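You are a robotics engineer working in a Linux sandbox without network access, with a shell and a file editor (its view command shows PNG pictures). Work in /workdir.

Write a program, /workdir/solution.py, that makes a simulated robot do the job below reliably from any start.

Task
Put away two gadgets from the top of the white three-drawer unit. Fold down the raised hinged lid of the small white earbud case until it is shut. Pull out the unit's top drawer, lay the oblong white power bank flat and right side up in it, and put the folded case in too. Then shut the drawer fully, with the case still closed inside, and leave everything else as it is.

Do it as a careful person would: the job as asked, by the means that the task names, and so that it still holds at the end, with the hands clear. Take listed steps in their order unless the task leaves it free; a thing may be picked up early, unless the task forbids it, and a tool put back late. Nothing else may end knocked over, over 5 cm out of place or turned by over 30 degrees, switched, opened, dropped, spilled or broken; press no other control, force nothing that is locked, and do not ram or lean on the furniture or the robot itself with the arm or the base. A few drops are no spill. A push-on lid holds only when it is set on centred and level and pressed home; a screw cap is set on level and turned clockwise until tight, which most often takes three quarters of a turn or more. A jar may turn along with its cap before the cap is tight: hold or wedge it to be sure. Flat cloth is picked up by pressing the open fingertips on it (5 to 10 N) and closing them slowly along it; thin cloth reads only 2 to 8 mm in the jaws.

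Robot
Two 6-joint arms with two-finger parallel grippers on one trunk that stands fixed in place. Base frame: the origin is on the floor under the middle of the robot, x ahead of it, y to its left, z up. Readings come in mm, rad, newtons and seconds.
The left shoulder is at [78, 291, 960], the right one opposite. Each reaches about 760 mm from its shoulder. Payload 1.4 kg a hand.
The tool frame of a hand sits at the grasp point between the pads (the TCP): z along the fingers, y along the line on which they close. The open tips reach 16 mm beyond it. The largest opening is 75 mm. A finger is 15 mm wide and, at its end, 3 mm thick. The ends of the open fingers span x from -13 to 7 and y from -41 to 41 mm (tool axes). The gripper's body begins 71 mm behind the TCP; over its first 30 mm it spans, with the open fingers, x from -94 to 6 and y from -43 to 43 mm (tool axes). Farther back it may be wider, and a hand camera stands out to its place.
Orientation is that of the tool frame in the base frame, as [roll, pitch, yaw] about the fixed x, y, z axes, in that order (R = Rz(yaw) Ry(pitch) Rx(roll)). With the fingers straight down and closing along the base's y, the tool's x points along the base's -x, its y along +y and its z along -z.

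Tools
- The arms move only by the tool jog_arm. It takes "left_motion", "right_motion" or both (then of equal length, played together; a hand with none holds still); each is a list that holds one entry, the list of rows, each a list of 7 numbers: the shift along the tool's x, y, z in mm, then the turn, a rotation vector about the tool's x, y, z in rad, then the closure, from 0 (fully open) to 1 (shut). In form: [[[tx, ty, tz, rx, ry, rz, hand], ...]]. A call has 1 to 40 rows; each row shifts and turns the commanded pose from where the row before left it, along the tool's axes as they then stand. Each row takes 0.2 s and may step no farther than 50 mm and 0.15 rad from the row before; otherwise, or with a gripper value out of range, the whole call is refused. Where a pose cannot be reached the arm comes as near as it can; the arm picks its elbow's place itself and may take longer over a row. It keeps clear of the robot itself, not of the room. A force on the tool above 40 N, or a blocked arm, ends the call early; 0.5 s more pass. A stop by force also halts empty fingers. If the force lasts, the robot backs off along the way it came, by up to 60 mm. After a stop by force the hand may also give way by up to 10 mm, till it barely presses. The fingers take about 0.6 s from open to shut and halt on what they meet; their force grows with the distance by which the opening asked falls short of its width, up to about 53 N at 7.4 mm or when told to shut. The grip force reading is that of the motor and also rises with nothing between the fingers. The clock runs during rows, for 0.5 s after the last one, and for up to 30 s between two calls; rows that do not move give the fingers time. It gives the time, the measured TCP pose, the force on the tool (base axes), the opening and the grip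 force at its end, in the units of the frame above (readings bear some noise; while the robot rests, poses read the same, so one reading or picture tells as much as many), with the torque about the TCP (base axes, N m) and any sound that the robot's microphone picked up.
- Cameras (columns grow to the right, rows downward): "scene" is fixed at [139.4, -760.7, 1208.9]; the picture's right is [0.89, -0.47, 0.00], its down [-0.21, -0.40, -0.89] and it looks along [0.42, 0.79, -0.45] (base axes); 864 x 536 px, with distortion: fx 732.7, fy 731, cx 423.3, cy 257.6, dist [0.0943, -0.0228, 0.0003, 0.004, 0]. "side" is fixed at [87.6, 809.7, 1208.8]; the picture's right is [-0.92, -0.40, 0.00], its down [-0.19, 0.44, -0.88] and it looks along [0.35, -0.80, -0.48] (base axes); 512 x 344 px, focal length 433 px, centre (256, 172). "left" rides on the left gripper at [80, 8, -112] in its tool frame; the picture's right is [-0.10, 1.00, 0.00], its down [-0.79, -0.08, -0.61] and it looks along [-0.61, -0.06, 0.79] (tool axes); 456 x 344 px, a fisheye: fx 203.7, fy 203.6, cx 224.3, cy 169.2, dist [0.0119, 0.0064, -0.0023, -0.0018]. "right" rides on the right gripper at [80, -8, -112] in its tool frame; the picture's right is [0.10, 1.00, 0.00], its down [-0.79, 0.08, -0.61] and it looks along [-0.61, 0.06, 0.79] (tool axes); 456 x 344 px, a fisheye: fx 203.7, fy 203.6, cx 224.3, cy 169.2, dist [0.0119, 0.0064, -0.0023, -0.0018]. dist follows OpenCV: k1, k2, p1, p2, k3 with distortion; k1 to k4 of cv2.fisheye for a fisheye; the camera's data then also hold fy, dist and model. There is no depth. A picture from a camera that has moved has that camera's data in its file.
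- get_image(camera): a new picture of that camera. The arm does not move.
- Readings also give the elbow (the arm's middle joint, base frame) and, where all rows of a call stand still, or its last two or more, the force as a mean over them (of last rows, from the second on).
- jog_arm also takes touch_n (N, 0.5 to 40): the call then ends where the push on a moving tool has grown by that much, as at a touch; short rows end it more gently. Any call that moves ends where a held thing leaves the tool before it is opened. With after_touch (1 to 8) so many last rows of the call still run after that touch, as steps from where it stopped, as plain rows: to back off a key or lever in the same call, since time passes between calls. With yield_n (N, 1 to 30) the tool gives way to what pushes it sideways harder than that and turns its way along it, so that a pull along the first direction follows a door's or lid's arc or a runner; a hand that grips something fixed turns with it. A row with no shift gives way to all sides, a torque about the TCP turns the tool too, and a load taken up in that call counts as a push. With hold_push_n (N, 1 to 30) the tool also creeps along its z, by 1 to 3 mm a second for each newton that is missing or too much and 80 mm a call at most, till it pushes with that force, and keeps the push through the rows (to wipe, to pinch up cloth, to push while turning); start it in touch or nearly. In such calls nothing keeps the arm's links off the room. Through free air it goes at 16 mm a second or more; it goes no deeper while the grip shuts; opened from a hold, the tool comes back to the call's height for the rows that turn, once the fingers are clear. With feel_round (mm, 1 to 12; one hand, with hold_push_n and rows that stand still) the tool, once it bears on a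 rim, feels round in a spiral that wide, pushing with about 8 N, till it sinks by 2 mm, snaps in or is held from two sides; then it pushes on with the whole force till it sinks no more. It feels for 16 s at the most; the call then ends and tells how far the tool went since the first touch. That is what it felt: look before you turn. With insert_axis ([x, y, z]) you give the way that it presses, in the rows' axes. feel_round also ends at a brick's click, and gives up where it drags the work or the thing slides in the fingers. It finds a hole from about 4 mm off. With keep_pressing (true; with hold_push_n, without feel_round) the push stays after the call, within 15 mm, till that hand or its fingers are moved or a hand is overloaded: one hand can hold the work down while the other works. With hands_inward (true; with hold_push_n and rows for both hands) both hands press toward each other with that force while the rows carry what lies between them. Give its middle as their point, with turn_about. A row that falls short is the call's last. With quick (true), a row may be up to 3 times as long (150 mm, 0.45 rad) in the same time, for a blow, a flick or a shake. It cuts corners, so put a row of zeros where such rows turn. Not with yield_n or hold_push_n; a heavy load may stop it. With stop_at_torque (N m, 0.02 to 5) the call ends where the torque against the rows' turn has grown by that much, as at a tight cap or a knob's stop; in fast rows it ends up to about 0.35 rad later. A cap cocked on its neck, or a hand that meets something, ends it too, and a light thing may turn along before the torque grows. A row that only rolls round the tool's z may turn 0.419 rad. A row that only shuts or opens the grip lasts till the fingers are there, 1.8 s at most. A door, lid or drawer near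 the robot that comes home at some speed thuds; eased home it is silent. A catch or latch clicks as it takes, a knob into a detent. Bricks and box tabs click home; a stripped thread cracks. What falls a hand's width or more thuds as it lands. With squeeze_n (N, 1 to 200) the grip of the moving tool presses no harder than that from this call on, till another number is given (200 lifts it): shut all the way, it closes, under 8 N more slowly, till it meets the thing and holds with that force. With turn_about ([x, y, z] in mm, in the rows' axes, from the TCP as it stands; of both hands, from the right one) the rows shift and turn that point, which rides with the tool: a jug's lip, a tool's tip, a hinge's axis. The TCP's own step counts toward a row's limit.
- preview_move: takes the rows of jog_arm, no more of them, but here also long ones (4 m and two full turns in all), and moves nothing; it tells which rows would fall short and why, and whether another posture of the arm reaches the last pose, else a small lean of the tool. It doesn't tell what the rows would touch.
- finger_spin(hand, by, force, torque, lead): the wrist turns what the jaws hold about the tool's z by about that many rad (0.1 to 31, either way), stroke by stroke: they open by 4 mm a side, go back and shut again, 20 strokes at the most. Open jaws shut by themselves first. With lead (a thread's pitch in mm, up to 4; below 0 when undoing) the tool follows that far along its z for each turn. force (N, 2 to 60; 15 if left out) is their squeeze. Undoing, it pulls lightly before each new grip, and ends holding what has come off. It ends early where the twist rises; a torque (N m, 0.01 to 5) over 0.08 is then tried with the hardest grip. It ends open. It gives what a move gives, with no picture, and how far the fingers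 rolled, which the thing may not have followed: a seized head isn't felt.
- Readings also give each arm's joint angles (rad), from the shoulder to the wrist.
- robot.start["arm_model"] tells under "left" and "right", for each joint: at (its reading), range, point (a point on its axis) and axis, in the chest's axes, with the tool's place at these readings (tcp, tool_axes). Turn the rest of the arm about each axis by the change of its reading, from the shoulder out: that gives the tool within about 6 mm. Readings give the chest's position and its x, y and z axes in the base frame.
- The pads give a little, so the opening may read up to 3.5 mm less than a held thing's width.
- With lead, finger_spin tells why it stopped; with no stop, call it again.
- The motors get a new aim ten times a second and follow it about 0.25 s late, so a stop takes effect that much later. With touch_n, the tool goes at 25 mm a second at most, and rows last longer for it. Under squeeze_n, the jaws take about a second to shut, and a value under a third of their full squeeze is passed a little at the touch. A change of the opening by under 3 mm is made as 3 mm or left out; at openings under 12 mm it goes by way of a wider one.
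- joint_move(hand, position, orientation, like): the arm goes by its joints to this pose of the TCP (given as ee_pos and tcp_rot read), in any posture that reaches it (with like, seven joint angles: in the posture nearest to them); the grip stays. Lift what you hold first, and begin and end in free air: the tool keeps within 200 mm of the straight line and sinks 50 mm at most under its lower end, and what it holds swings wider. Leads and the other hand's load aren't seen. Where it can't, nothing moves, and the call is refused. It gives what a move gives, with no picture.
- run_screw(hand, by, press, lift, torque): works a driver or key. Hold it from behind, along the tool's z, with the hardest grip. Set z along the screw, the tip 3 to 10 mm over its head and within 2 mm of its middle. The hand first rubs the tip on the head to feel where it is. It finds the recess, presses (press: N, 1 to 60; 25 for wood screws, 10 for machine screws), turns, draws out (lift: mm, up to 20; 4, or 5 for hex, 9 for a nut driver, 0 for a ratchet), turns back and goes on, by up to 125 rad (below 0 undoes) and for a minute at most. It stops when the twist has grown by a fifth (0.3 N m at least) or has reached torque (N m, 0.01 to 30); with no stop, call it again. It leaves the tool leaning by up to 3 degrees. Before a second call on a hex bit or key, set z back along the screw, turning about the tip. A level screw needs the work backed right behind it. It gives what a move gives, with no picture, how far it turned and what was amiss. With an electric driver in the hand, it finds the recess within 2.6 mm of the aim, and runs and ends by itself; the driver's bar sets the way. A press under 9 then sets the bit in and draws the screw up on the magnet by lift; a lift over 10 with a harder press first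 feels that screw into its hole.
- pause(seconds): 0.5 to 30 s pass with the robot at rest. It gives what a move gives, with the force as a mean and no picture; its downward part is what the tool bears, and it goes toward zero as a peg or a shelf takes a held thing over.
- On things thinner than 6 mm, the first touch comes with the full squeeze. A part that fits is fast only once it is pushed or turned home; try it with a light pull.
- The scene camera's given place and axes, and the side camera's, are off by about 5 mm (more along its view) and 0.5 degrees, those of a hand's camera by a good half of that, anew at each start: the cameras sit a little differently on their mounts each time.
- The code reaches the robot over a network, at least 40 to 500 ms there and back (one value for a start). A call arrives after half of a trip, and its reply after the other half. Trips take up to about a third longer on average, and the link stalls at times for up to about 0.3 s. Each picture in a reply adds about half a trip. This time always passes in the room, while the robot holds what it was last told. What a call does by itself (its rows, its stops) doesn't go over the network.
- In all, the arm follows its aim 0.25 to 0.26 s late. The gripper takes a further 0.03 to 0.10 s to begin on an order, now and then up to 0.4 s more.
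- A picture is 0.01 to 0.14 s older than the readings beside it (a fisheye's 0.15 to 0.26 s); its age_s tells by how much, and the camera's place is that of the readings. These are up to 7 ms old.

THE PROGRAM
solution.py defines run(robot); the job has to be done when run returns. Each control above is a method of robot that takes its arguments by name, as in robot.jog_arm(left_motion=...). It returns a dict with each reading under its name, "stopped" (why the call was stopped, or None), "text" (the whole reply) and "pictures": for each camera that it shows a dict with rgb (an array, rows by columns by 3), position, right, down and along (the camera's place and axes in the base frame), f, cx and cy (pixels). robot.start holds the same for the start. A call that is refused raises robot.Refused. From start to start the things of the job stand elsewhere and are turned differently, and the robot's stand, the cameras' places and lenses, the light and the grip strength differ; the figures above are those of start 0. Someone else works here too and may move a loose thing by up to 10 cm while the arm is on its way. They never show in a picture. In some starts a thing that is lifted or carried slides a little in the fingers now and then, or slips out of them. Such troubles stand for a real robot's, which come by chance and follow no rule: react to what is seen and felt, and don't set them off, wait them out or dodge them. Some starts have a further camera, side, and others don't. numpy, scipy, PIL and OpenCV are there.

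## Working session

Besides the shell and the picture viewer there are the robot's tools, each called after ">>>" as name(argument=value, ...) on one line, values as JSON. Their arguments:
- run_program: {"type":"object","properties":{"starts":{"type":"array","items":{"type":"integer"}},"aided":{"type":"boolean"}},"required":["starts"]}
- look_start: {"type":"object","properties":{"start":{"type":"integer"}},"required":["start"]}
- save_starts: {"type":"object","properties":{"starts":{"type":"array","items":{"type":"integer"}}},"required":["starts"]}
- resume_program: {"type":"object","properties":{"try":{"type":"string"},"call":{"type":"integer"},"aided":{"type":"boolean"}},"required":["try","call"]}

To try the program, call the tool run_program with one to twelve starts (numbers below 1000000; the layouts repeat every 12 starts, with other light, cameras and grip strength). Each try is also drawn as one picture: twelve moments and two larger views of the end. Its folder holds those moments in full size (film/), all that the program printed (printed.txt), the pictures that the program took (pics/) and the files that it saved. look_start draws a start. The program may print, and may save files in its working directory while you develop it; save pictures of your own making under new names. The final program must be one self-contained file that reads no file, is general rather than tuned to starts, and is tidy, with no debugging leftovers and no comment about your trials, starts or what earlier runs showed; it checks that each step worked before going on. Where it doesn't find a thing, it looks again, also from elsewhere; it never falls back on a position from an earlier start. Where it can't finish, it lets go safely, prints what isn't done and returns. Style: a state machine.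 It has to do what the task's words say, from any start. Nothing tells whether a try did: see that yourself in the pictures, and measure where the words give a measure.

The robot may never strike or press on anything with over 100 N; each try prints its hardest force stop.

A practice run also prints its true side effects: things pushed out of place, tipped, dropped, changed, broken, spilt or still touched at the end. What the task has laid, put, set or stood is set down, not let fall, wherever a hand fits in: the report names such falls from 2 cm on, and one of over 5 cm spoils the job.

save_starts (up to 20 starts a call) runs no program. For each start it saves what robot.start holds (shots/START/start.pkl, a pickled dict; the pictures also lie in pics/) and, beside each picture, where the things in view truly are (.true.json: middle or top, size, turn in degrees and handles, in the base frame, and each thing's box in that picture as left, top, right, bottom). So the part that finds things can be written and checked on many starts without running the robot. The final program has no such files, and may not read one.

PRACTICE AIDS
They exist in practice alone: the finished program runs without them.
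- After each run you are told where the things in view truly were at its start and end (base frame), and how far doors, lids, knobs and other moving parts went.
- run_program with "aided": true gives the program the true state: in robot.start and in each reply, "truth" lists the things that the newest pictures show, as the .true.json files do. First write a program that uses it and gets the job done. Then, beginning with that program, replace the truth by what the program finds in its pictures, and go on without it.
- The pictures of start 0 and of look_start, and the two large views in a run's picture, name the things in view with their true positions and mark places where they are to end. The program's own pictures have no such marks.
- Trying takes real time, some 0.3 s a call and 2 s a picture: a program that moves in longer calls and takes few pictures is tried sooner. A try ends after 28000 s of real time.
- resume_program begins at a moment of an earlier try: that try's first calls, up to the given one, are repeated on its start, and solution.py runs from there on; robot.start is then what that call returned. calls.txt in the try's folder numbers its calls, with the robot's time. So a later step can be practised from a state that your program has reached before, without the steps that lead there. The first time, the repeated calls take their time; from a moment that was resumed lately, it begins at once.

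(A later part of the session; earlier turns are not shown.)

```bash
cd /workdir; ls; ls src dev; wc -l src/*; cat dev/build.sh; cat dev/tail.py; cat dev/inj_fallen.py
```

```text
dev
pics
runs
shots
solution.py
src
start0
view
dev:
aided_tail.py
ba.py
build.sh
core.py
crops.py
ed.py
edges.py
ex1.py
ex2.py
exbase.py
exbase2.py
exvis.py
fing.py
handerr.pkl
inj_drop.py
inj_drop2.py
inj_fallen.py
inj_pivot.py
inj_scramble.py
inj_turn.py
kin.py
lib.py
over.py
p.pkl
sheet.py
t1.py
t2.py
t3.py
t4.py
t5.py
t6.py
t_back.py
t_cover.py
t_cover2.py
t_cover3.py
t_edge.py
t_edge2.py
t_edgeon.py
t_find.py
t_fixed.py
t_lag.py
t_lay.py
t_layout.py
t_log.py
t_look.py
t_mic.py
t_mic2.py
t_mic3.py
t_open.py
t_park.py
t_plan.py
t_plan2.py
t_post.py
t_reach.py
t_reach2.py
t_shape.py
t_show.py
t_show2.py
t_show3.py
t_show4.py
t_survey.py
t_sweep.py
t_tumb.py
t_turn.py
t_unit.py
t_watch.py
t_watch2.py
t_x.py
tail.py
test_core.py
tmp_tail.py
vis.py

src:
a_geo.py
b_edges.py
c_view.py
d_arm.py
e_gadget.py
f_plan.py
g_eyes.py
h_job.py
  149 src/a_geo.py
  116 src/b_edges.py
  185 src/c_view.py
  251 src/d_arm.py
   70 src/e_gadget.py
  233 src/f_plan.py
  159 src/g_eyes.py
  375 src/h_job.py
 1538 total
#!/bin/bash
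cd /workdir; cat src/*.py > solution.py; [ -n "$1" ] && cat dev/$1.py >> solution.py; python3 -c "import ast;ast.parse(open('solution.py').read())"; wc -l solution.py


# ================= DEV HARNESS (logging only)
import pickle, time, traceback, builtins
np.set_printoptions(precision=1,suppress=True,linewidth=220)
LOGF=open('log.txt','w')
def log(*a): builtins.print(*a,file=LOGF,flush=True)
def print(*a): builtins.print(*a); log('>>>',*a)
class Rec:
    def __init__(s,r): s.r=r; s.start=r.start; s.Refused=r.Refused; s.log=[]; s.T={}; s.upd(r.start); s.t=0; s.U=None
    def upd(s,r):
        for o in r.get('truth',[]):
            if 'top' not in o: s.T[o['name']]=o
    def tru(s,g):
        if s.U is None:
            if 'white unit top drawer' not in s.T: return None
            h=s.T['white unit top drawer']; R=about(Z,rad(3.5)); s.U=pose(np.array(h['handles'][0])-R@(BAR-X*h['now']),R); s.U[2,3]=0
        o=s.T.get('white power bank' if g.shape is BANK else 'earbud case')
        return o and (carry(inverse(s.U),o['centre'])-Z*(7 if g.shape is BANK else 9),round(o['yaw']+86.5),o['tilt'],s.T.get('earbud case lid',{}).get('now') if g.shape is CASE else '')
    def __getattr__(s,n):
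        def f(**k):
            r=getattr(s.r,n)(**k); s.upd(r); s.t=r.get('t',s.t); s.log.append((n,k,{a:b for a,b in r.items() if a!='pictures'}))
            if any('reach' in x for x in r): log('   !! short',len(s.log),[r[x] for x in r if 'reach' in x])
            if r.get('heard') or r.get('stopped'): log('   !!',len(s.log),s.t,r.get('heard'),r.get('stopped'))
            return r
        return f
VIEWS=[]; FITS=[]
def wrap(cls,name,after):
    old=getattr(cls,name) if isinstance(cls,type) else cls[name]
    def new(*a,**k):
        pre=a[1].pose if name=='look' else None
        out=old(*a,**k); after(out,pre,*a,**k); return out
    if isinstance(cls,type): setattr(cls,name,staticmethod(new) if isinstance(cls.__dict__[name],staticmethod) else new)
    else: cls[name]=new
def describe(T):
    R=T[:3,:3]; y=R[:,1]; yaw=np.arctan2(-y[0],y[1]); z=about(Z,-yaw)@R[:,2]
    return f'{T[:3,3]} yaw {np.degrees(yaw):.0f} lean {np.degrees(np.arcsin(z[0])):.0f} cant {np.degrees(np.arcsin(y[2])):.0f}'
wrap(globals(),'fit_edges',lambda out,pre,*a,**k:FITS.append(out))
def _look(v,before,self,arm,*a,**k):
    d=inverse(before)@arm.pose; f=max([f for f in FITS if len(f.value)==16],key=lambda f:f.merit); del FITS[:]; R=self.robot
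    log(f' look#{len(R.log)} {arm.name} share {f.share:.2f} n {f.counts.sum():.0f} d',arm.pose[:3,3]-before[:3,3],np.degrees(turn_vector(d[:3,:3])),f'slide {self.slide:.1f} true',R.T.get('white unit top drawer',{}).get('now'))
    VIEWS.append(dict(call=len(R.log),cam=arm.name,pose=v.pose,lens=v.lens,slide=self.slide,mount=arm.mount,opening=arm.opening,truth=dict(R.T)))
wrap(Eyes,'look',_look)
def _lf(vs,pre,self):
    for n,v in zip(self.fixed,vs): VIEWS.append(dict(call=len(self.robot.log),cam=n,pose=v.pose,lens=v.lens,slide=self.slide,truth=dict(self.robot.T)))
wrap(Eyes,'look_fixed',_lf)
def _bel(ok,pre,g,S,least):
    ev,b=max(S,key=lambda s:s[0]); riv=max((m for m,o in S if o.unlike(b)),default=0)
    log(f'   {"seen" if ok else "UNSEEN"} {g.name[-4:]} {ev:.0f}/{riv:.0f}',b.frame[:3,3],round(np.degrees(b.yaw)),round(np.degrees(b.lid)),*(['down']*b.face_down+[b.size]*b.standing),'true',*(JOB.robot.tru(g) or ()))
wrap(Eyes,'believe',_bel)
def mark(tag,arm,goal=None):
    r=arm.reply; log(f'  {tag} #{len(arm.robot.log)} t={r["t"]}',*(['miss',arm.miss(goal)] if goal is not None else [carry(arm.pose,FINGERTIP)]),'F',r[arm.name+'_force'],'op',arm.opening,f'q3 {arm.angles[2]:.2f}')
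wrap(Arm,'enter',lambda o,p,arm,goal,*a:mark('entered',arm,goal))
wrap(Arm,'press',lambda o,p,arm,*a:mark(f'pressed {o}',arm))
wrap(Arm,'grip',lambda o,p,arm,op,**k:op==0 and mark('gripped',arm))
wrap(globals(),'plan_fold',lambda o,p,arms,case,b:log('  plan',o[0].name,describe(lid_stroke(case,o[1],[case.lid])[0])))
wrap(globals(),'plan_stroke',lambda o,*a:log('  plan',o[0].name,describe(o[1]),'->',describe(o[2]),o[3]))
wrap(globals(),'plan_stow',lambda o,p,arms,g,*a:log('  plan',o[0].arm.name,describe(g.frame@o[0].approach),'->',describe(o[1]@o[0].hold)))
wrap(globals(),'plan_shift',lambda o,p,arms,g,*a:log('  drag',o.arm.name,describe(g.frame@o.hook),'way',o.way,'end',o.end[:2,3],round(np.degrees(np.arctan2(o.end[1,0],o.end[0,0])))))
wrap(globals(),'plan_turn',lambda o,*a:log('  turn',*[describe(p) for p in o]))
def _hold(o,p,self,*a):
    arm=self.busy; F=arm.pose@inverse(self.grasp.hold); log('   held',F[:3,3],round(np.degrees(np.arctan2(F[1,0],F[0,0]))),'op',arm.opening,'true',*(self.robot.tru(self.gadget) or ()))
wrap(Job,'check_hold',_hold)
for _s in State:
    if _s is not State.END:
        def _mk(old,name):
            def new(self): log(name,f'#{len(self.robot.log)} t={self.robot.t}'); return old(self)
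            return new
        setattr(Job,_s.name.lower(),_mk(getattr(Job,_s.name.lower()),_s.name))
def run(robot):
    global JOB
    r=Rec(robot); resumed=robot.start['t']>1
    if resumed:
        st=dict(robot.start); st['pictures']={}
        for c in ('scene','left','right'): st['pictures'][c]=r.get_image(camera=c)['pictures'][c]
        r.start=st
    JOB=Job(r); r.tru(JOB.bank)
    if resumed:
        JOB.eyes.slide=r.T['white unit top drawer']['now']
        for a in JOB.arms: a.anchor(); log('anchored',a.angles-a.aim)
    try:
        if 'inject' in globals(): inject(JOB)
        JOB.run()
    except Exception: print(traceback.format_exc())
    finally: pickle.dump(dict(start=r.start,log=r.log,views=VIEWS,U=r.U),open('log.pkl','wb'))

def inject(job):
    job.case.lid=0; job.robot.get_image(camera='scene'); T=job.robot.T
    if T['earbud case']['centre'][2]<600: job.case.fallen=True; job.bank.laid=True
    else: job.bank.fallen=True
```

```bash
cd /workdir; cat src/h_job.py
```

```text
# ---------------------------------------------------------------- the job

class State(Enum):
    FIND_UNIT = auto()
    SURVEY = auto()
    FOLD_LID = auto()
    OPEN_DRAWER = auto()
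    DRAW_NEAR = auto()
    PICK = auto()
    TURN_OVER = auto()
    LAY = auto()
    SHUT_DRAWER = auto()
    RECOVER = auto()
    GIVE_UP = auto()
    FINISH = auto()
    END = auto()


MOST_TRIES = {State.FIND_UNIT: 3, State.SURVEY: 40, State.FOLD_LID: 6, State.OPEN_DRAWER: 6, State.DRAW_NEAR: 9,
              State.PICK: 18, State.TURN_OVER: 5, State.LAY: 10, State.SHUT_DRAWER: 6, State.RECOVER: 16}

# Poses from which the left hand looks over the unit (x, y, z, yaw, lean); the right one's are mirrored
VIEWPOINTS = [(-130, 50, 860, -0.25, 0.21), (-40, 20, 865, 0.0, 0.52), (-120, -40, 840, -0.1, 0.05), (-70, 130, 840, -0.6, 0.4)]


class Job:
    """The state machine. Each step ends in SURVEY, which looks at what has come of it and picks the next one."""

    def __init__(self, robot):
        self.robot = robot
        self.arms = [Arm(robot, name) for name in ('left', 'right')]
        self.eyes = Eyes(robot, self.arms)
        self.bank = Gadget('power bank', BANK)
        self.case = Gadget('earbud case', CASE, lid=rad(100))
        self.gadgets = self.bank, self.case
        self.busy = None            # the arm at work; the other one is parked
        self.gadget = None          # the gadget to be stowed next
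        self.grasp = None           # how it is held, while it is
        self.place = None           # where it is to go
        self.packed = False         # both gadgets have been seen to lie in the drawer as they should
        self.tries, self.losses = Counter(), 0

    def run(self):
        state = State.FIND_UNIT
        while state is not State.END:
            self.tries[state] += 1
            if self.tries[state] > MOST_TRIES.get(state, 1):
                state = State.GIVE_UP
            try:
                state = getattr(self, state.name.lower())()
            except (Trouble, self.robot.Refused) as trouble:
                print(f'{state.name}: {trouble}')
                if state in (State.GIVE_UP, State.FINISH):
                    state = State.END
                else:
                    self.losses += isinstance(trouble, Lost)
                    state = State.RECOVER if self.losses < 2 else State.GIVE_UP

    def others(self, gadget):
        return [other.box for other in self.gadgets if other is not gadget and other.frame is not None]

    # getting about

    def rise(self, arm):
        """Go up to the safe height, along a line close by that leaves the hand room."""
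        here = arm.pose
        if SAFE_Z - here[2, 3] > 100:
            arm.glide(shifted(here, Z * 20), *arm.shaft(shifted(here, Z * 50), unit_boxes(self.eyes.slide))[1:], step=20)
        elif SAFE_Z - here[2, 3] > 10:
            arm.glide(arm.within_reach(shifted(here, Z * (SAFE_Z - here[2, 3]))), step=25)

    def park(self, arm):
        if not arm.parked:
            self.rise(arm)
            arm.swing(FOLDED)
            arm.swing(PARKED)

    def engage(self, arm):
        """Make room for this arm, and turn it toward the work."""
        if self.busy is not arm:
            self.park(self.arms[arm is self.arms[0]])
            self.busy = arm
        if arm.parked:
            arm.swing(FOLDED)

    def travel(self, arm, goal):
        """Go to a pose from above, with the fingers open; deep in the drawer, to the nearest one that leaves room."""
        if arm.last_look is None:
            self.look_over(arm)
        self.engage(arm)
        self.rise(arm)
        if goal[2, 3] < TUB_Z:
            goal = arm.shaft(goal, unit_boxes(self.eyes.slide))[1]
        arm.closure = 0.0
        arm.swing_to(shifted(goal, Z * max(SAFE_Z - goal[2, 3], 0)))
        if goal[2, 3] < TUB_Z:
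            self.eyes.look(arm)
        if norm(arm.miss(goal)) > 15:
            arm.glide(goal, step=25)

    # looking

    def glance(self, arm):
        """A picture from the drawn-in hand, which is safe to take before the unit is found."""
        self.engage(arm)
        arm.swing(FOLDED)
        arm.rest()
        return self.eyes.picture(arm.name)

    def look_over(self, arm, viewpoints=VIEWPOINTS):
        """A picture from the first viewpoint, or from the next ones while the hand has not yet seen the unit."""
        self.engage(arm)
        self.rise(arm)
        for x, y, z, yaw, lean in viewpoints:
            arm.swing_to(pose((x, y * arm.side, z), hand_axes(yaw * arm.side, lean)))
            view = self.eyes.look(arm)
            if arm.last_look is not None:
                return view
        raise Trouble(f'the {arm.name} hand does not see the unit')

    def find_gadgets(self, first_view):
        """Find both gadgets, looking from further places and with the other hand while one is missing."""
        this, other = self.busy, self.arms[self.busy is self.arms[0]]
        places = [(arm, VIEWPOINTS[k:]) for arm in (this, other) for k in range(len(VIEWPOINTS))][1:]
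        views, fixed, missing = [first_view], self.eyes.look_fixed(), list(self.gadgets)
        while missing:
            gadget = missing[0]
            if self.eyes.find(gadget, views[-3:] + fixed):
                missing.pop(0)
            elif places:
                views.append(self.look_over(*places.pop(0)))
                fixed = self.eyes.look_fixed()
            else:
                raise Lost(f'the {gadget.name} is nowhere to be seen')

    def watch(self, arm, gadget, limit):
        """Look at the gadget from close by; the plan is off if it has moved by more than the limit.

        If it does not show, the plan is off too, unless that has happened before and a survey has then found it here.
        """
        before, view = replace(gadget, shaded=True), self.eyes.look(arm)
        if not self.eyes.believe(gadget, self.eyes.search_near([before], [view]), 5):
            before, gadget.overlooked = gadget.overlooked, before
        if before is None or gadget.apart(before) > limit:
            raise Trouble(f'the {gadget.name} is not where it was')

    # states

    def find_unit(self):
        pictures = self.robot.start['pictures']
        views = {name: View(pictures[name]) for name in ('scene', 'side') if name in pictures}
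        if self.tries[State.FIND_UNIT] > 1:
            views = {arm.name: self.glance(arm) for arm in self.arms}
        self.eyes.find_unit(views)
        self.engage(self.arms[1])
        return State.SURVEY

    def survey(self):
        eyes = self.eyes
        view = self.look_over(self.busy)
        if self.packed:
            return State.FINISH if eyes.slide < SHUT_SLIDE else State.SHUT_DRAWER
        if eyes.slide < WIDE_SLIDE and any(gadget.in_drawer for gadget in self.gadgets):
            return State.OPEN_DRAWER
        self.find_gadgets(view)
        if self.case.lid:
            return State.FOLD_LID
        if eyes.slide < WIDE_SLIDE:
            return State.OPEN_DRAWER
        for self.gadget in self.gadgets:
            if not (self.gadget.laid and self.gadget.in_drawer):
                return State.PICK
        self.packed = True
        return State.SHUT_DRAWER

    def fold_lid(self):
        case = self.case
        arm, axes = plan_fold(self.arms, case, unit_boxes(self.eyes.slide) + self.others(case))

        def behind():
            return shifted(lid_stroke(case, axes, [case.lid])[0], 9 * case.frame[:3, 0] + 8 * Z)

        self.travel(arm, arm.drawn_in(behind(), 50, 45))
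        self.watch(arm, case, 20)
        arm.grip(FOLD_OPENING)
        arm.glide(arm.drawn_in(behind(), 22, 28))
        self.watch(arm, case, 12)
        arm.enter(behind(), Z * 18, 7)
        arm.glide(*lid_stroke(case, axes, np.linspace(case.lid, 0, 11)), step=5, free=False)
        arm.press(-Z, 4, 14)
        arm.glide(shifted(arm.pose, Z * 35), step=10, free=False)
        arm.grip(FULL_OPENING)
        return State.SURVEY

    def move_drawer(self, ends):
        eyes = self.eyes
        start = eyes.slide
        arm, first, last, end = plan_stroke(self.arms, start, ends)

        def at_handhold(back):
            return shifted(first, X * (start - eyes.slide - 1.5)) @ pose(-Z * back)

        self.travel(arm, at_handhold(80))
        eyes.look(arm)
        arm.grip(BAR_OPENING)
        arm.glide(at_handhold(32))
        eyes.look(arm)
        arm.enter(at_handhold(0), -28 * first[:3, 2], 5)
        arm.grip(0, squeeze_n=12)
        if not 4 < arm.opening < 15:
            raise Trouble('the fingers have no hold of the drawer')
        before = arm.pose
        try:
            arm.glide(last, step=9, free=False)
            if end == 0:
                arm.press(X, 9, 60)
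            elif end > start:
                arm.press(-X, 12, arm.miss(last)[0] - 4)
        finally:
            self.drawer_moved(before[0, 3] - arm.pose[0, 3])
        arm.relax()
        arm.grip(BAR_OPENING)
        arm.glide(arm.pose @ pose(-Z * 60), step=10, free=False)
        arm.grip(FULL_OPENING)
        eyes.look(arm)
        return State.SURVEY

    def drawer_moved(self, by):
        self.eyes.slide, self.eyes.slide_doubt = self.eyes.slide + by, 8.0
        for gadget in self.gadgets:
            if gadget.in_drawer:
                gadget.frame = shifted(gadget.frame, -X * by)

    def open_drawer(self):
        return self.move_drawer(np.arange(230, 120 if self.eyes.slide < 100 else WIDE_SLIDE, -10))

    def shut_drawer(self):
        return self.move_drawer([0, 120] if self.eyes.slide > 150 else [0])

    def draw_near(self):
        """Slide a gadget that cannot be picked up where it lies to a better place, or tip a standing one flat."""
        gadget = self.gadget
        gadget.misses = 0
        try:
            drag = plan_shift(self.arms, gadget, self.eyes.slide, self.others(gadget))
        except OutOfReach:
            if not gadget.in_drawer:
                raise
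            print(f'Not done: laying the {gadget.name} down. It has fallen into the drawer where no hand fits in.')
            gadget.laid = True
            return State.SURVEY
        arm = drag.arm
        inward, dip = (0, gadget.shape[2] - 8) if gadget.in_drawer else (45, 20)
        self.travel(arm, arm.drawn_in(gadget.frame @ drag.hook, inward, 55))
        self.watch(arm, gadget, 25)
        arm.grip(drag.opening)
        hook = gadget.frame @ drag.hook
        arm.enter(shifted(hook, Z * 12), Z * 20, 7)
        arm.glide(*shifted(hook, np.array([-Z * dip, drag.way - Z * dip, 0.9 * drag.way + Z * 10])), step=5, free=False)
        arm.glide(shifted(arm.pose, Z * 25), step=10, free=False)
        self.rise(arm)
        arm.grip(FULL_OPENING)
        gadget.frame = drag.end
        return State.SURVEY

    def pick(self):
        gadget = self.gadget
        gadget.misses += 1
        if gadget.standing or gadget.misses > 3:
            return State.DRAW_NEAR
        try:
            grasp, self.place = plan_stow(self.arms, gadget, self.eyes.slide, self.others(gadget))
        except OutOfReach:
            return State.DRAW_NEAR
        arm = grasp.arm

        def above(height):
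            return shifted(gadget.frame @ grasp.approach, Z * height)

        self.travel(arm, arm.drawn_in(above(HIGH_HOVER), 0 if gadget.in_drawer else 25, 0))
        self.watch(arm, gadget, 25)
        arm.grip(grasp.opening)
        arm.glide(above(HOVER + 15), above(HOVER))
        self.watch(arm, gadget, 12)
        arm.enter(above(0), Z * (HOVER - 5), 4.5)
        arm.grip(0, squeeze_n=30)
        if not grasp.holds:
            raise Trouble(f'the {gadget.name} is not in the fingers')
        self.grasp, gadget.laid, gadget.misses = grasp, False, 0
        return State.TURN_OVER if gadget.face_down else State.LAY

    def turn_over(self):
        """Hold the power bank lightly by one end, and let the edge of the top swing it round in the fingers."""
        arm = self.grasp.arm
        entry, *sweep = plan_turn(self.grasp, self.eyes.slide, self.others(self.bank))
        self.rise(arm)
        arm.swing_to(shifted(entry, Z * (SAFE_Z - entry[2, 3])))
        self.check_hold()
        arm.glide(entry, step=15)
        self.check_hold()
        arm.grip(0, squeeze_n=5)
        arm.glide(*sweep, step=5, free=False)
        if norm(arm.miss(sweep[-1])) > 18:
            raise Trouble('the hand has not come over the edge of the top')
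        self.bank.frame = pose(carry(sweep[-1], FINGERTIP) - 25 * X, about(Z, np.pi / 2))
        self.set_down(30)
        return State.SURVEY

    def lay(self):
        gadget, grasp = self.gadget, self.grasp
        arm, goal = grasp.arm, self.place @ grasp.hold
        height = 25 if gadget.in_drawer else CARRY_Z - FLOOR_Z
        arm.glide(shifted(arm.pose, Z * (goal[2, 3] + height - arm.pose[2, 3])), step=8, free=False)
        self.check_hold()
        if not gadget.in_drawer:
            arm.glide(shifted(goal, Z * height), step=15)
            self.check_hold()
            arm.glide(shifted(goal, Z * 25), step=15)
            self.check_hold()
        arm.glide(shifted(goal, Z * 4), step=5, free=False)
        self.set_down(30)
        gadget.frame, gadget.laid, gadget.fallen = self.place, True, False
        return State.SURVEY

    def check_hold(self):
        self.eyes.look(self.grasp.arm)
        if not self.grasp.holds:
            raise Trouble(f'the {self.gadget.name} has slipped out of the fingers')

    def set_down(self, limit):
        """Lower the held gadget till it is borne, and let go of it."""
        arm = self.grasp.arm
        if not arm.press(-Z, 4, limit):
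            raise Trouble(f'nothing bears the {self.gadget.name}')
        arm.relax()
        arm.grip(self.grasp.opening)
        self.grasp = None
        arm.glide(shifted(arm.pose, Z * 35), step=10, free=False)
        self.rise(arm)
        arm.grip(FULL_OPENING)

    def recover(self):
        if all(arm.last_look is None for arm in self.arms):
            return State.FIND_UNIT
        arm = self.busy
        arm.relax()
        if self.grasp and self.grasp.holds:
            return State.TURN_OVER if self.gadget.face_down else State.LAY
        if self.grasp:
            self.grasp, self.gadget.fallen = None, True
        self.eyes.slide_doubt = max(self.eyes.slide_doubt, 10.0)
        arm.grip(min(max(arm.opening + 14, BAR_OPENING), FULL_OPENING))
        self.rise(arm)
        arm.grip(FULL_OPENING)
        return State.SURVEY

    def give_up(self):
        steps = [('folding the lid shut', not self.case.lid)]
        steps += [(f'laying the {gadget.name} in the drawer', gadget.laid and gadget.in_drawer) for gadget in self.gadgets]
        print('Not done:', ', '.join([step for step, done in steps if not done] + ['shutting the drawer fully']) + '.')
        if self.grasp and self.grasp.holds:
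            self.set_down(self.busy.pose[2, 3] - FLOOR_Z)
        return State.FINISH

    def finish(self):
        if self.busy:
            self.busy.closure = 0.0
            self.park(self.busy)
        return State.END


def run(robot):
    Job(robot).run()
```

```bash
cd /workdir; cat src/a_geo.py src/b_edges.py src/c_view.py
```

```text
"""Put the earbud case and the power bank away in the top drawer of the white unit.

Everything is planned in the unit's frame: the origin lies on the floor under the middle of
the front edge of its top, x points into the unit, y to its left, z up. Millimetres, radians.
"""
from collections import Counter
from contextlib import suppress
from dataclasses import dataclass, field, replace
from enum import Enum, auto
from itertools import product

import cv2
import numpy as np
from scipy.spatial.transform import Rotation

X, Y, Z = EYE = np.eye(3)
NONE = np.zeros(3)
DOWN = np.diag([-1.0, 1.0, -1.0])       # fingers down, closing along y, camera on the -x side
rad = np.radians

# Shape of the unit
TOP_Z, SLAB_Z, DEPTH, HALF_WIDTH, BODY_HALF = 700.0, 670.6, 324.7, 219.3, 215.5
FRONT_X, FRONT_HALF, FRONT_Z = (-11.9, -1.1), 203.0, (468.0, 647.4)
FLOOR_Z, TUB_X, TUB_Z, INNER_HALF = 464.0, 13.0, 622.0, 190.0
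BAR, BAR_HALF, BAR_RADIUS, DRAWER_PITCH = np.array([-35.6, 10.0, 584.6]), 60.0, 4.6, 208.1

# Shape of the gadgets: x across, y along; the hinge of the case is on its +x side
BANK, DISPLAY = np.array([35.0, 85.0, 14.0]), np.array([19.6, 49.8])
CASE, TRAY_HEIGHT, WALL, LID_THICKNESS = np.array([46.0, 60.0, 22.0]), 18.0, 3.0, 4.0

# Shape of the robot
FULL_OPENING = 75.0
FINGERTIP = np.array([4.0, 0.0, 16.0])
PLATFORM = ((-95, -445, 785), (175, 445, 875))      # with the margin that the robot keeps to it

# Ways of working
FOLD_OPENING, BAR_OPENING = 18.0, 24.0
HOVER, HIGH_HOVER, CARRY_Z, SAFE_Z = 32.0, 70.0, TOP_Z + 45, 800.0
SHUT_SLIDE, WIDE_SLIDE, NEAR_X = 2.5, 190.0, 55.0
HANDHOLDS = BAR, np.array([np.mean(FRONT_X), BAR[1], FRONT_Z[1] + 2])       # the handle, the top of the front


class Trouble(Exception):
    """A step could not be done as planned."""


class OutOfReach(Trouble):
    """No arm can take the poses that a step needs."""


class Lost(Trouble):
    """A gadget is not to be seen from any viewpoint."""


# ---------------------------------------------------------------- geometry

def norm(v):
    return np.linalg.norm(v, axis=-1)


def normed(v):
    return v / (norm(v)[..., None] + 1e-12)


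def dot(a, b):
    return np.einsum('...i,...i', a, b)


def turn(vector):
    """Rotation matrices of rotation vectors."""
    vector = np.asarray(vector, float)
    return Rotation.from_rotvec(vector.reshape(-1, 3)).as_matrix().reshape(vector.shape + (3,))


def turn_vector(matrix):
    return Rotation.from_matrix(matrix.reshape(-1, 3, 3)).as_rotvec().reshape(matrix.shape[:-1])


def about(axis, angle):
    return turn(np.multiply.outer(angle, axis))


def pose(place=NONE, axes=EYE):
    """Homogeneous matrices of places and orientations."""
    place, axes = np.asarray(place, float), np.asarray(axes, float)
    out = np.zeros(np.broadcast_shapes(place.shape[:-1], axes.shape[:-2]) + (4, 4))
    out[..., :3, :3], out[..., :3, 3], out[..., 3, 3] = axes, place, 1
    return out


def nudge(six):
    return pose(six[:3], turn(six[3:6]))


def shifted(frame, by):
    return pose(by) @ frame


def carry(frame, points):
    """Points of a frame, or of several, in the axes that the frame is given in."""
    return np.asarray(points, float) @ frame[..., :3, :3].mT + (frame[:3, 3] if frame.ndim == 2 else frame[..., None, :3, 3])


def grid(*ranges):
    return np.array(list(product(*ranges)), float).T


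def between(a, b, shares):
    """Poses on the straight way from a to b."""
    spin = turn_vector(a[:3, :3].T @ b[:3, :3])
    return pose(a[:3, 3] + np.outer(shares, b[:3, 3] - a[:3, 3]), a[:3, :3] @ turn(np.outer(shares, spin)))


inverse = np.linalg.inv


@dataclass
class Box:
    low: tuple
    high: tuple
    frame: np.ndarray = field(default_factory=pose)

    def distance(self, points):
        local = carry(inverse(self.frame), points)
        gap = np.maximum(np.subtract(self.low, local), local - np.array(self.high))
        return norm(np.maximum(gap, 0)) + np.minimum(gap.max(-1), 0)

    def hides(self, points, eye, shrink=2.0):
        """Whether the lines from the points to the eye pass through the box."""
        local = inverse(self.frame)
        start = carry(local, points)
        way = carry(local, eye) - start + 1e-9
        a, b = (np.add(self.low, shrink) - start) / way, (np.subtract(self.high, shrink) - start) / way
        return np.minimum(np.maximum(a, b).min(-1), 1) > np.maximum(np.minimum(a, b).max(-1), 0)


def unit_boxes(slide):
    """The solid parts of the unit with its top drawer out by so much."""
    front, back = FRONT_X[0] - slide, FRONT_X[1] - slide
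    boxes = [Box((0, -HALF_WIDTH, SLAB_Z), (DEPTH, HALF_WIDTH, TOP_Z)),
             Box((front, -FRONT_HALF, FRONT_Z[0]), (back, FRONT_HALF, FRONT_Z[1])),
             Box((back, -FRONT_HALF, FLOOR_Z), (TUB_X - slide, FRONT_HALF, TUB_Z)),
             Box((back, -FRONT_HALF, FLOOR_Z - 12), (DEPTH, FRONT_HALF, FLOOR_Z)),
             Box((0, -BODY_HALF, 0), (DEPTH, BODY_HALF, FLOOR_Z))]
    for low, high in ((INNER_HALF, BODY_HALF), (-BODY_HALF, -INNER_HALF)):
        boxes.append(Box((0, low, FLOOR_Z), (DEPTH, high, SLAB_Z)))
        boxes.append(Box((back, max(low, -FRONT_HALF), FLOOR_Z), (0, min(high, FRONT_HALF), TUB_Z)))
    return boxes


# ---------------------------------------------------------------- edge models
# A model is a table with one row for each point on an edge. The edge may be rounded, and the
# picture is expected to get darker across it toward OUT (SIGN -1: brighter, 0: either). It shows
# only while the camera lies on the SEEN side of one face and not on the HIDDEN side of another.

POINT, ALONG, OUT, SEEN, HIDDEN = (slice(i, i + 3) for i in range(0, 15, 3))
RADIUS, SIGN = 15, 16


def edge(a, b, count, out=NONE, seen=NONE, hidden=NONE, radius=0.0, sign=1):
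    a, b = np.array(a, float), np.array(b, float)
    points = a + np.outer((np.arange(count) + 0.5) / count, b - a)
    return np.hstack([points, np.tile([*normed(b - a), *out, *seen, *hidden, radius, sign], (count, 1))])


def unsigned(model, rows=slice(None)):
    model = model.copy()
    model[rows, SIGN] = 0
    return model


def outline(low, high, radius, counts, without=()):
    """The silhouette edges of a rounded box, but for those beside the faces in 'without'."""
    low, high, rows = np.add(low, radius), np.subtract(high, radius), []
    for k, s, t in product(range(3), (-1, 1), (-1, 1)):
        one, other = s * EYE[k - 1], t * EYE[k - 2]
        if counts[k] and not any(dot(one + other, face) > 0 for face in without):
            start = np.where(one + other > 0, high, low)
            end = start + (high - low) * EYE[k]
            rows += [edge(start, end, counts[k], one + other, one, other, radius),
                     edge(start, end, counts[k], one + other, other, one, radius)]
    return np.vstack(rows)


def rectangle(size, height, sign):
    """The border of a level patch, but for its corners."""
    rows = []
    for k, s in product((0, 1), (-1, 1)):
        middle, half = s * EYE[k] * size[k] / 2 + Z * height, EYE[1 - k] * (size[1 - k] / 2 - 3)
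        rows.append(edge(middle - half, middle + half, int(size[1 - k] / 5), s * EYE[k], Z, sign=sign))
    return np.vstack(rows)


def dark_rod(a, b, count):
    return np.vstack([edge(p, q, count, radius=BAR_RADIUS, sign=-1) for p, q in ((a, b), (b, a))])


def placed(model, frame):
    model = model.copy()
    model[:, POINT] = carry(frame, model[:, POINT])
    for part in (ALONG, OUT, SEEN, HIDDEN):
        model[:, part] = model[:, part] @ frame[:3, :3].T
    return model


def silhouette(model, eye):
    """The model's edge points as seen from the eye, the way across each, and which show."""
    sight = normed(eye - model[..., POINT])
    across = normed(np.cross(model[..., ALONG], sight))
    across *= np.where(dot(across, model[..., OUT]) < 0, -1, 1)[..., None]
    shows = (dot(sight, model[..., SEEN]) >= 0) & (dot(sight, model[..., HIDDEN]) <= 0)
    shows &= np.abs(dot(sight, model[..., ALONG])) < 0.97
    return model[..., POINT] + across * model[..., RADIUS, None], across, shows


def handle_edges(level):
    middle = BAR - Z * DRAWER_PITCH * level
    ends = [middle + Y * BAR_HALF * s for s in (-1, 1)]
    posts = [dark_rod(end + X * 6, end + X * 21, 3) for end in ends]
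    return np.vstack([dark_rod(ends[0] + Y * 8, ends[1] - Y * 8, 10), *posts])


BODY_EDGES = np.vstack([
    outline((0, -HALF_WIDTH, SLAB_Z), (DEPTH, HALF_WIDTH, TOP_Z), 7, (24, 32, 0)),
    outline((0, -BODY_HALF, 60), (DEPTH, BODY_HALF, FLOOR_Z), 1, (0, 0, 10), [X]),
    handle_edges(1), handle_edges(2)])
DRAWER_EDGES = np.vstack([
    outline((FRONT_X[0], -FRONT_HALF, FRONT_Z[0]), (FRONT_X[1], FRONT_HALF, FRONT_Z[1]), 2, (0, 28, 10), [-Z]),
    handle_edges(0)])


def unit_edges(slide):
    return np.vstack([BODY_EDGES, placed(DRAWER_EDGES, pose(-X * slide))])


def lid_frame(angle):
    return pose((CASE[0] / 2, 0, TRAY_HEIGHT), about(Y, angle))


LID_PLATE = (-CASE[0], -CASE[1] / 2, 1), (0, CASE[1] / 2, LID_THICKNESS), 1.4
RAISED_LID_EDGES = unsigned(outline(*LID_PLATE, (6, 10, 0), [X]))
RIM_EDGES = rectangle(CASE[:2] - 2 * WALL, TRAY_HEIGHT, -1)
SHUT_CASE_EDGES = placed(outline(*LID_PLATE, (9, 12, 0)), lid_frame(0))
SHADED_CASE_EDGES = np.vstack([         # under the hand the lid may be darker than what lies behind it
    unsigned(SHUT_CASE_EDGES, SHUT_CASE_EDGES[:, SEEN] @ Z > 0.5),
    outline(CASE * (-0.5, -0.5, 0), (*CASE[:2] / 2, TRAY_HEIGHT), 3, (5, 7, 2), [Z])])
BANK_EDGES = np.vstack([
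    rectangle(DISPLAY, BANK[2], -1),
    outline(BANK * (-0.5, -0.5, 0), BANK * (0.5, 0.5, 1), 4.3, (4, 8, 0))])


def open_case_edges(lid):
    return np.vstack([RIM_EDGES, placed(RAISED_LID_EDGES, lid_frame(lid))])


def finger_edges(opening):
    """Outline of the two dark fingers, in the tool's frame."""
    inner = [(-8.2, 0, 13), (-18.9, 0, 0), (-28.6, 0, -15), (-38.7, 0, -30)]
    outer = [(7, 2.2, 13), (7, 4.2, 0), (7, 7.8, -15), (7, 14.3, -30), (7, 20.9, -45), (7, 22.7, -62)]
    rows = []
    for side, (line, out) in product((-1, 1), ((inner, -Y), (outer, Y))):
        points = (np.array(line) + Y * opening / 2) * (1, side, 1)
        rows += [edge(a, b, 5, out * side, sign=-1) for a, b in zip(points, points[1:])]
    return np.vstack(rows)


# ---------------------------------------------------------------- pictures

def sample(image, pixels):
    flat = pixels.reshape(-1, pixels.shape[-2], 2).astype(np.float32)
    values = cv2.remap(image, flat[..., 0], flat[..., 1], cv2.INTER_LINEAR)
    return values.reshape(pixels.shape[:-1] + image.shape[2:])


class View:
    """One picture, with the pose of its camera and a mask of the pixels that count."""

    def __init__(self, picture):
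        self.lens = picture
        axes = np.array([picture['right'], picture['down'], picture['along']], float).T
        self.pose = pose(picture['position'], Rotation.from_matrix(axes).as_matrix())
        grey = np.log(np.asarray(picture['rgb'], np.float32).mean(2) + 8)
        self.grey = cv2.GaussianBlur(grey, (0, 0), 0.8)
        self.mask = np.zeros(grey.shape, np.float32)
        self.mask[3:-3, 3:-3] = 1
        self.fisheye = picture.get('model') == 'fisheye'
        if self.fisheye:
            rows, columns = np.indices(grey.shape)
            self.mask[np.hypot(columns - picture['cx'], rows - picture['cy']) > 1.05 * picture['f']] = 0

    @property
    def eye(self):
        return self.pose[:3, 3]

    def blur(self, length, point):
        """So many mm at a point, in pixels."""
        return length * self.lens['f'] / norm(self.eye - point)

    def project(self, points, camera=None):
        camera = self.pose if camera is None else camera
        x, y, z = np.moveaxis((points - camera[:3, 3]) @ camera[:3, :3], -1, 0)
        k = [*self.lens.get('dist', ()), 0, 0, 0, 0, 0]
        if self.fisheye:
            r = np.hypot(x, y) + 1e-9
            angle = np.arctan2(r, z)
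            scale = angle * np.polyval([k[3], k[2], k[1], k[0], 1], np.minimum(angle, 1.5) ** 2) / r
            u, v = x * scale, y * scale
        else:
            u, v = (np.clip(w / np.maximum(z, 1e-3), -1.2, 1.2) for w in (x, y))
            r = u * u + v * v
            scale = np.polyval([k[4], k[1], k[0], 1], r)
            u, v = (u * scale + 2 * k[2] * u * v + k[3] * (r + 2 * u * u),
                    v * scale + 2 * k[3] * u * v + k[2] * (r + 2 * v * v))
        return np.stack([u * self.lens['f'] + self.lens['cx'],
                         v * self.lens.get('fy', self.lens['f']) + self.lens['cy']], -1)

    def blank(self, corners, camera=None, margin=3):
        """Take a convex body out of the pixels that count."""
        corners = np.asarray(corners, float)
        points = np.vstack([corners + (corner - corners) * share for corner in corners for share in (0, 0.35)])
        hull = cv2.convexHull(np.round(self.project(points, camera)).astype(np.int32))
        cv2.fillConvexPoly(self.mask, hull, 0)
        cv2.polylines(self.mask, [hull], True, 0, 2 * margin + 1)

    def blank_gripper(self, mount, opening):
        finger = np.array([(7, 0, 17), (-4, 0, 17), (7, 3, 17), (7, 22, -45), (7, 23, -71), (7, 0, -71), (-75, 0, -62)])
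        for side in (-1, 1):
            self.blank((finger + Y * opening / 2) * (1, side, 1), mount)
        self.blank(list(product((7,), (-20, opening / 2 + 23), (-61, -75))), mount)
        self.blank(list(product((7, -94), (-60, 60), (-73, -130))), mount)

    def trace(self, model, blocks=(), camera=None):
        """Where the model's edges fall in the picture, the way they get darker, and which show."""
        camera = self.pose if camera is None else camera
        points, across, shows = silhouette(model, camera[:3, 3])
        for box in blocks:
            shows &= ~box.hides(points, camera[:3, 3])
        pixels = self.project(points, camera)
        along = normed(self.project(points + model[:, ALONG], camera) - pixels)
        darker = along[:, ::-1] * (-1, 1)
        outward = np.sign(dot(self.project(points + across, camera) - pixels, darker))
        darker *= np.where(model[:, SIGN] < 0, -outward, outward)[:, None]
        return pixels, darker, shows & (sample(self.mask, pixels) > 0.99)

    def seek(self, pixels, darker, either, reach):
        """The best step in brightness near each pixel: how far off it lies, and its weight."""
        steps = np.arange(-reach - 1, reach + 1.1, 0.5)
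        line = pixels[:, None] + darker[:, None] * steps[:, None]
        left, middle, right = (sample(self.grey, line + darker[:, None, ::-1] * (-k, k)) for k in (-1.5, 0, 1.5))
        profile, askew, steps = (left + middle + right) / 3, np.abs(left - right)[:, 2:-2] / 3, steps[2:-2]
        slope = profile[:, :-2] - profile[:, 2:]
        slope[either] = np.abs(slope[either])
        before, peak, after = slope[:, :-2], slope[:, 1:-1], slope[:, 2:]
        offset = steps + 0.25 * np.clip((before - after) / np.minimum(before - 2 * peak + after, -1e-6), -1, 1)
        peak = np.where(peak >= np.maximum(np.maximum(before, after), np.maximum(3 * askew, 0.012)), peak, 0)
        best = np.arange(len(peak)), np.argmax(peak * np.exp(-0.85 * (steps / reach) ** 2), 1)
        return offset[best], np.minimum(peak[best] / 0.035, 1)

    def slopes(self, blur):
        """For each pixel the way in which the picture gets darker across the nearest edge, if that is near and clear."""
        grey = cv2.GaussianBlur(self.grey, (0, 0), 0.5 * blur)
        slope = -np.dstack([cv2.Sobel(grey, -1, 1, 0), cv2.Sobel(grey, -1, 0, 1)]) / 8
        size, way, pixels = norm(slope), normed(slope), np.dstack(np.indices(grey.shape)[::-1])
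        crest = size >= np.maximum(np.maximum(sample(size, pixels + way), sample(size, pixels - way)), 0.003)
        distance, nearest = cv2.distanceTransformWithLabels(np.uint8(~crest), cv2.DIST_L2, 5, labelType=cv2.DIST_LABEL_PIXEL)
        fading = np.exp(-0.125 * (distance / blur) ** 2) * self.mask
        return (slope / (size + 0.005)[..., None])[crest][nearest - 1] * fading[..., None]

    def sweep(self, model, xs, ys, yaws, blur, blocks=()):
        """How well the upright model fits at each place and yaw: the sum of its edges, and their number."""
        step, slopes = xs[1] - xs[0], self.slopes(blur)
        points = model[:, POINT] + normed(model[:, OUT]) * model[:, RADIUS, None]
        pad = int(norm(points[:, :2]).max() / step) + 2
        wide = np.meshgrid(*(v[0] + step * np.arange(-pad, len(v) + pad) for v in (xs, ys)), indexing='ij')
        kinds, kind_of = np.unique(np.c_[np.round(points[:, 2]), model[:, 3:]], axis=0, return_inverse=True)
        total, count = np.zeros((2, len(yaws), len(xs), len(ys)), np.float32)
        for height in np.unique(kinds[:, 0]):
            plane = np.dstack([*wide, np.full_like(wide[0], height)])
            pixels, sight = self.project(plane), normed(self.eye - plane).astype(np.float32)
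            slope, valid = sample(slopes, pixels), sample(self.mask, pixels) > 0.99
            for box in blocks:
                valid &= ~box.hides(plane, self.eye)
            darker = np.dstack([dot(self.project(plane + axis) - pixels, slope) for axis in EYE])
            sideways, strength = np.cross(sight, normed(darker).astype(np.float32)), dot(slope, slope)
            for k, (i, yaw) in product(np.flatnonzero(kinds[:, 0] == height), enumerate(yaws)):
                spin = about(Z, yaw).astype(np.float32)
                along, out, seen, hidden = kinds[k, 1:13].reshape(4, 3).astype(np.float32) @ spin.T
                shows = valid & (sight @ seen >= 0) & (sight @ hidden <= 0)
                fit = sideways @ along * np.where(sight @ np.cross(out, along) < 0, -1, 1)
                fit = strength * (fit ** 2 / (1.01 - (sight @ along) ** 2)) ** 2 * (shows & (fit * kinds[k, -1] >= 0))
                for a, b in np.round(points[kind_of.ravel() == k] @ spin[:2].T / step).astype(int) + pad:
                    total[i] += fit[a:a + len(xs), b:b + len(ys)]
                    count[i] += shows[a:a + len(xs), b:b + len(ys)]
        return total, count

    def aim(self, model, blocks, limit=rad(10), step=rad(0.7)):
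        """The turn of the camera about its own axes that best lays the model on the picture."""
        _, darker, shows = self.trace(model, blocks)
        rays = carry(inverse(self.pose), silhouette(model, self.eye)[0][shows])
        angles, slopes, best = np.arange(-limit, limit + step / 2, step), self.slopes(1.5), (-1, NONE)
        for roll in angles[::2]:
            turns = np.array(list(product(angles, angles, [roll])))
            fit = dot(sample(slopes, self.project(rays @ turn(turns), pose())), darker[shows])
            fit = (np.maximum(fit, 0) ** 2).sum(1)
            best = max(best, (fit.max(), turns[fit.argmax()]), key=lambda item: item[0])
        return best[1]


@dataclass
class Fit:
    value: np.ndarray
    spread: np.ndarray      # covariance
    counts: np.ndarray      # edge points in view, for each picture
    found: np.ndarray       # those that lie where the model has them
    stray: float            # a price for straying from the prior

    @property
    def share(self):
        return self.found.sum() / max(self.counts.sum(), 1)

    @property
    def merit(self):
        return self.found.sum() - self.stray


def fit_edges(views, scene, prior, spread, reaches, start=None, blocks=()):
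    """Least-squares fit of a model to the pictures. scene(value) gives the model and the cameras' poses."""
    root = np.linalg.cholesky(spread)
    state = np.zeros(len(prior)) if start is None else np.linalg.solve(root, start - prior)
    for reach in reaches:
        scenes = [scene(prior + root @ (state + 1e-3 * step)) for step in (0 * state, *np.eye(len(state)))]
        normal, pull, (found, counts) = np.eye(len(state)), -state, np.zeros((2, len(views)))
        for k, view in enumerate(views):
            pixels, darker, shows = view.trace(scenes[0][0], blocks, scenes[0][1][k])
            if not shows.any():
                continue
            pixels, darker = pixels[shows], darker[shows]
            offset, weight = view.seek(pixels, darker, scenes[0][0][shows, SIGN] == 0, reach)
            moved = [view.project(silhouette(model[shows], cameras[k][:3, 3])[0], cameras[k]) for model, cameras in scenes[1:]]
            slopes = dot(np.array(moved) - pixels, darker) / 1e-3
            found[k], counts[k] = weight[np.abs(offset) < 1.2].sum(), len(pixels)
            weight = weight / (1 + (offset / (0.3 * reach)) ** 2)
            normal, pull = normal + (slopes * weight) @ slopes.T, pull + slopes @ (weight * offset)
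        state = state + np.linalg.solve(normal, pull)
    return Fit(prior + root @ state, root @ inverse(normal) @ root.T, counts, found, state @ state / 2)


def variances(*sigmas):
    return np.diag(np.hstack(sigmas).astype(float) ** 2)
```

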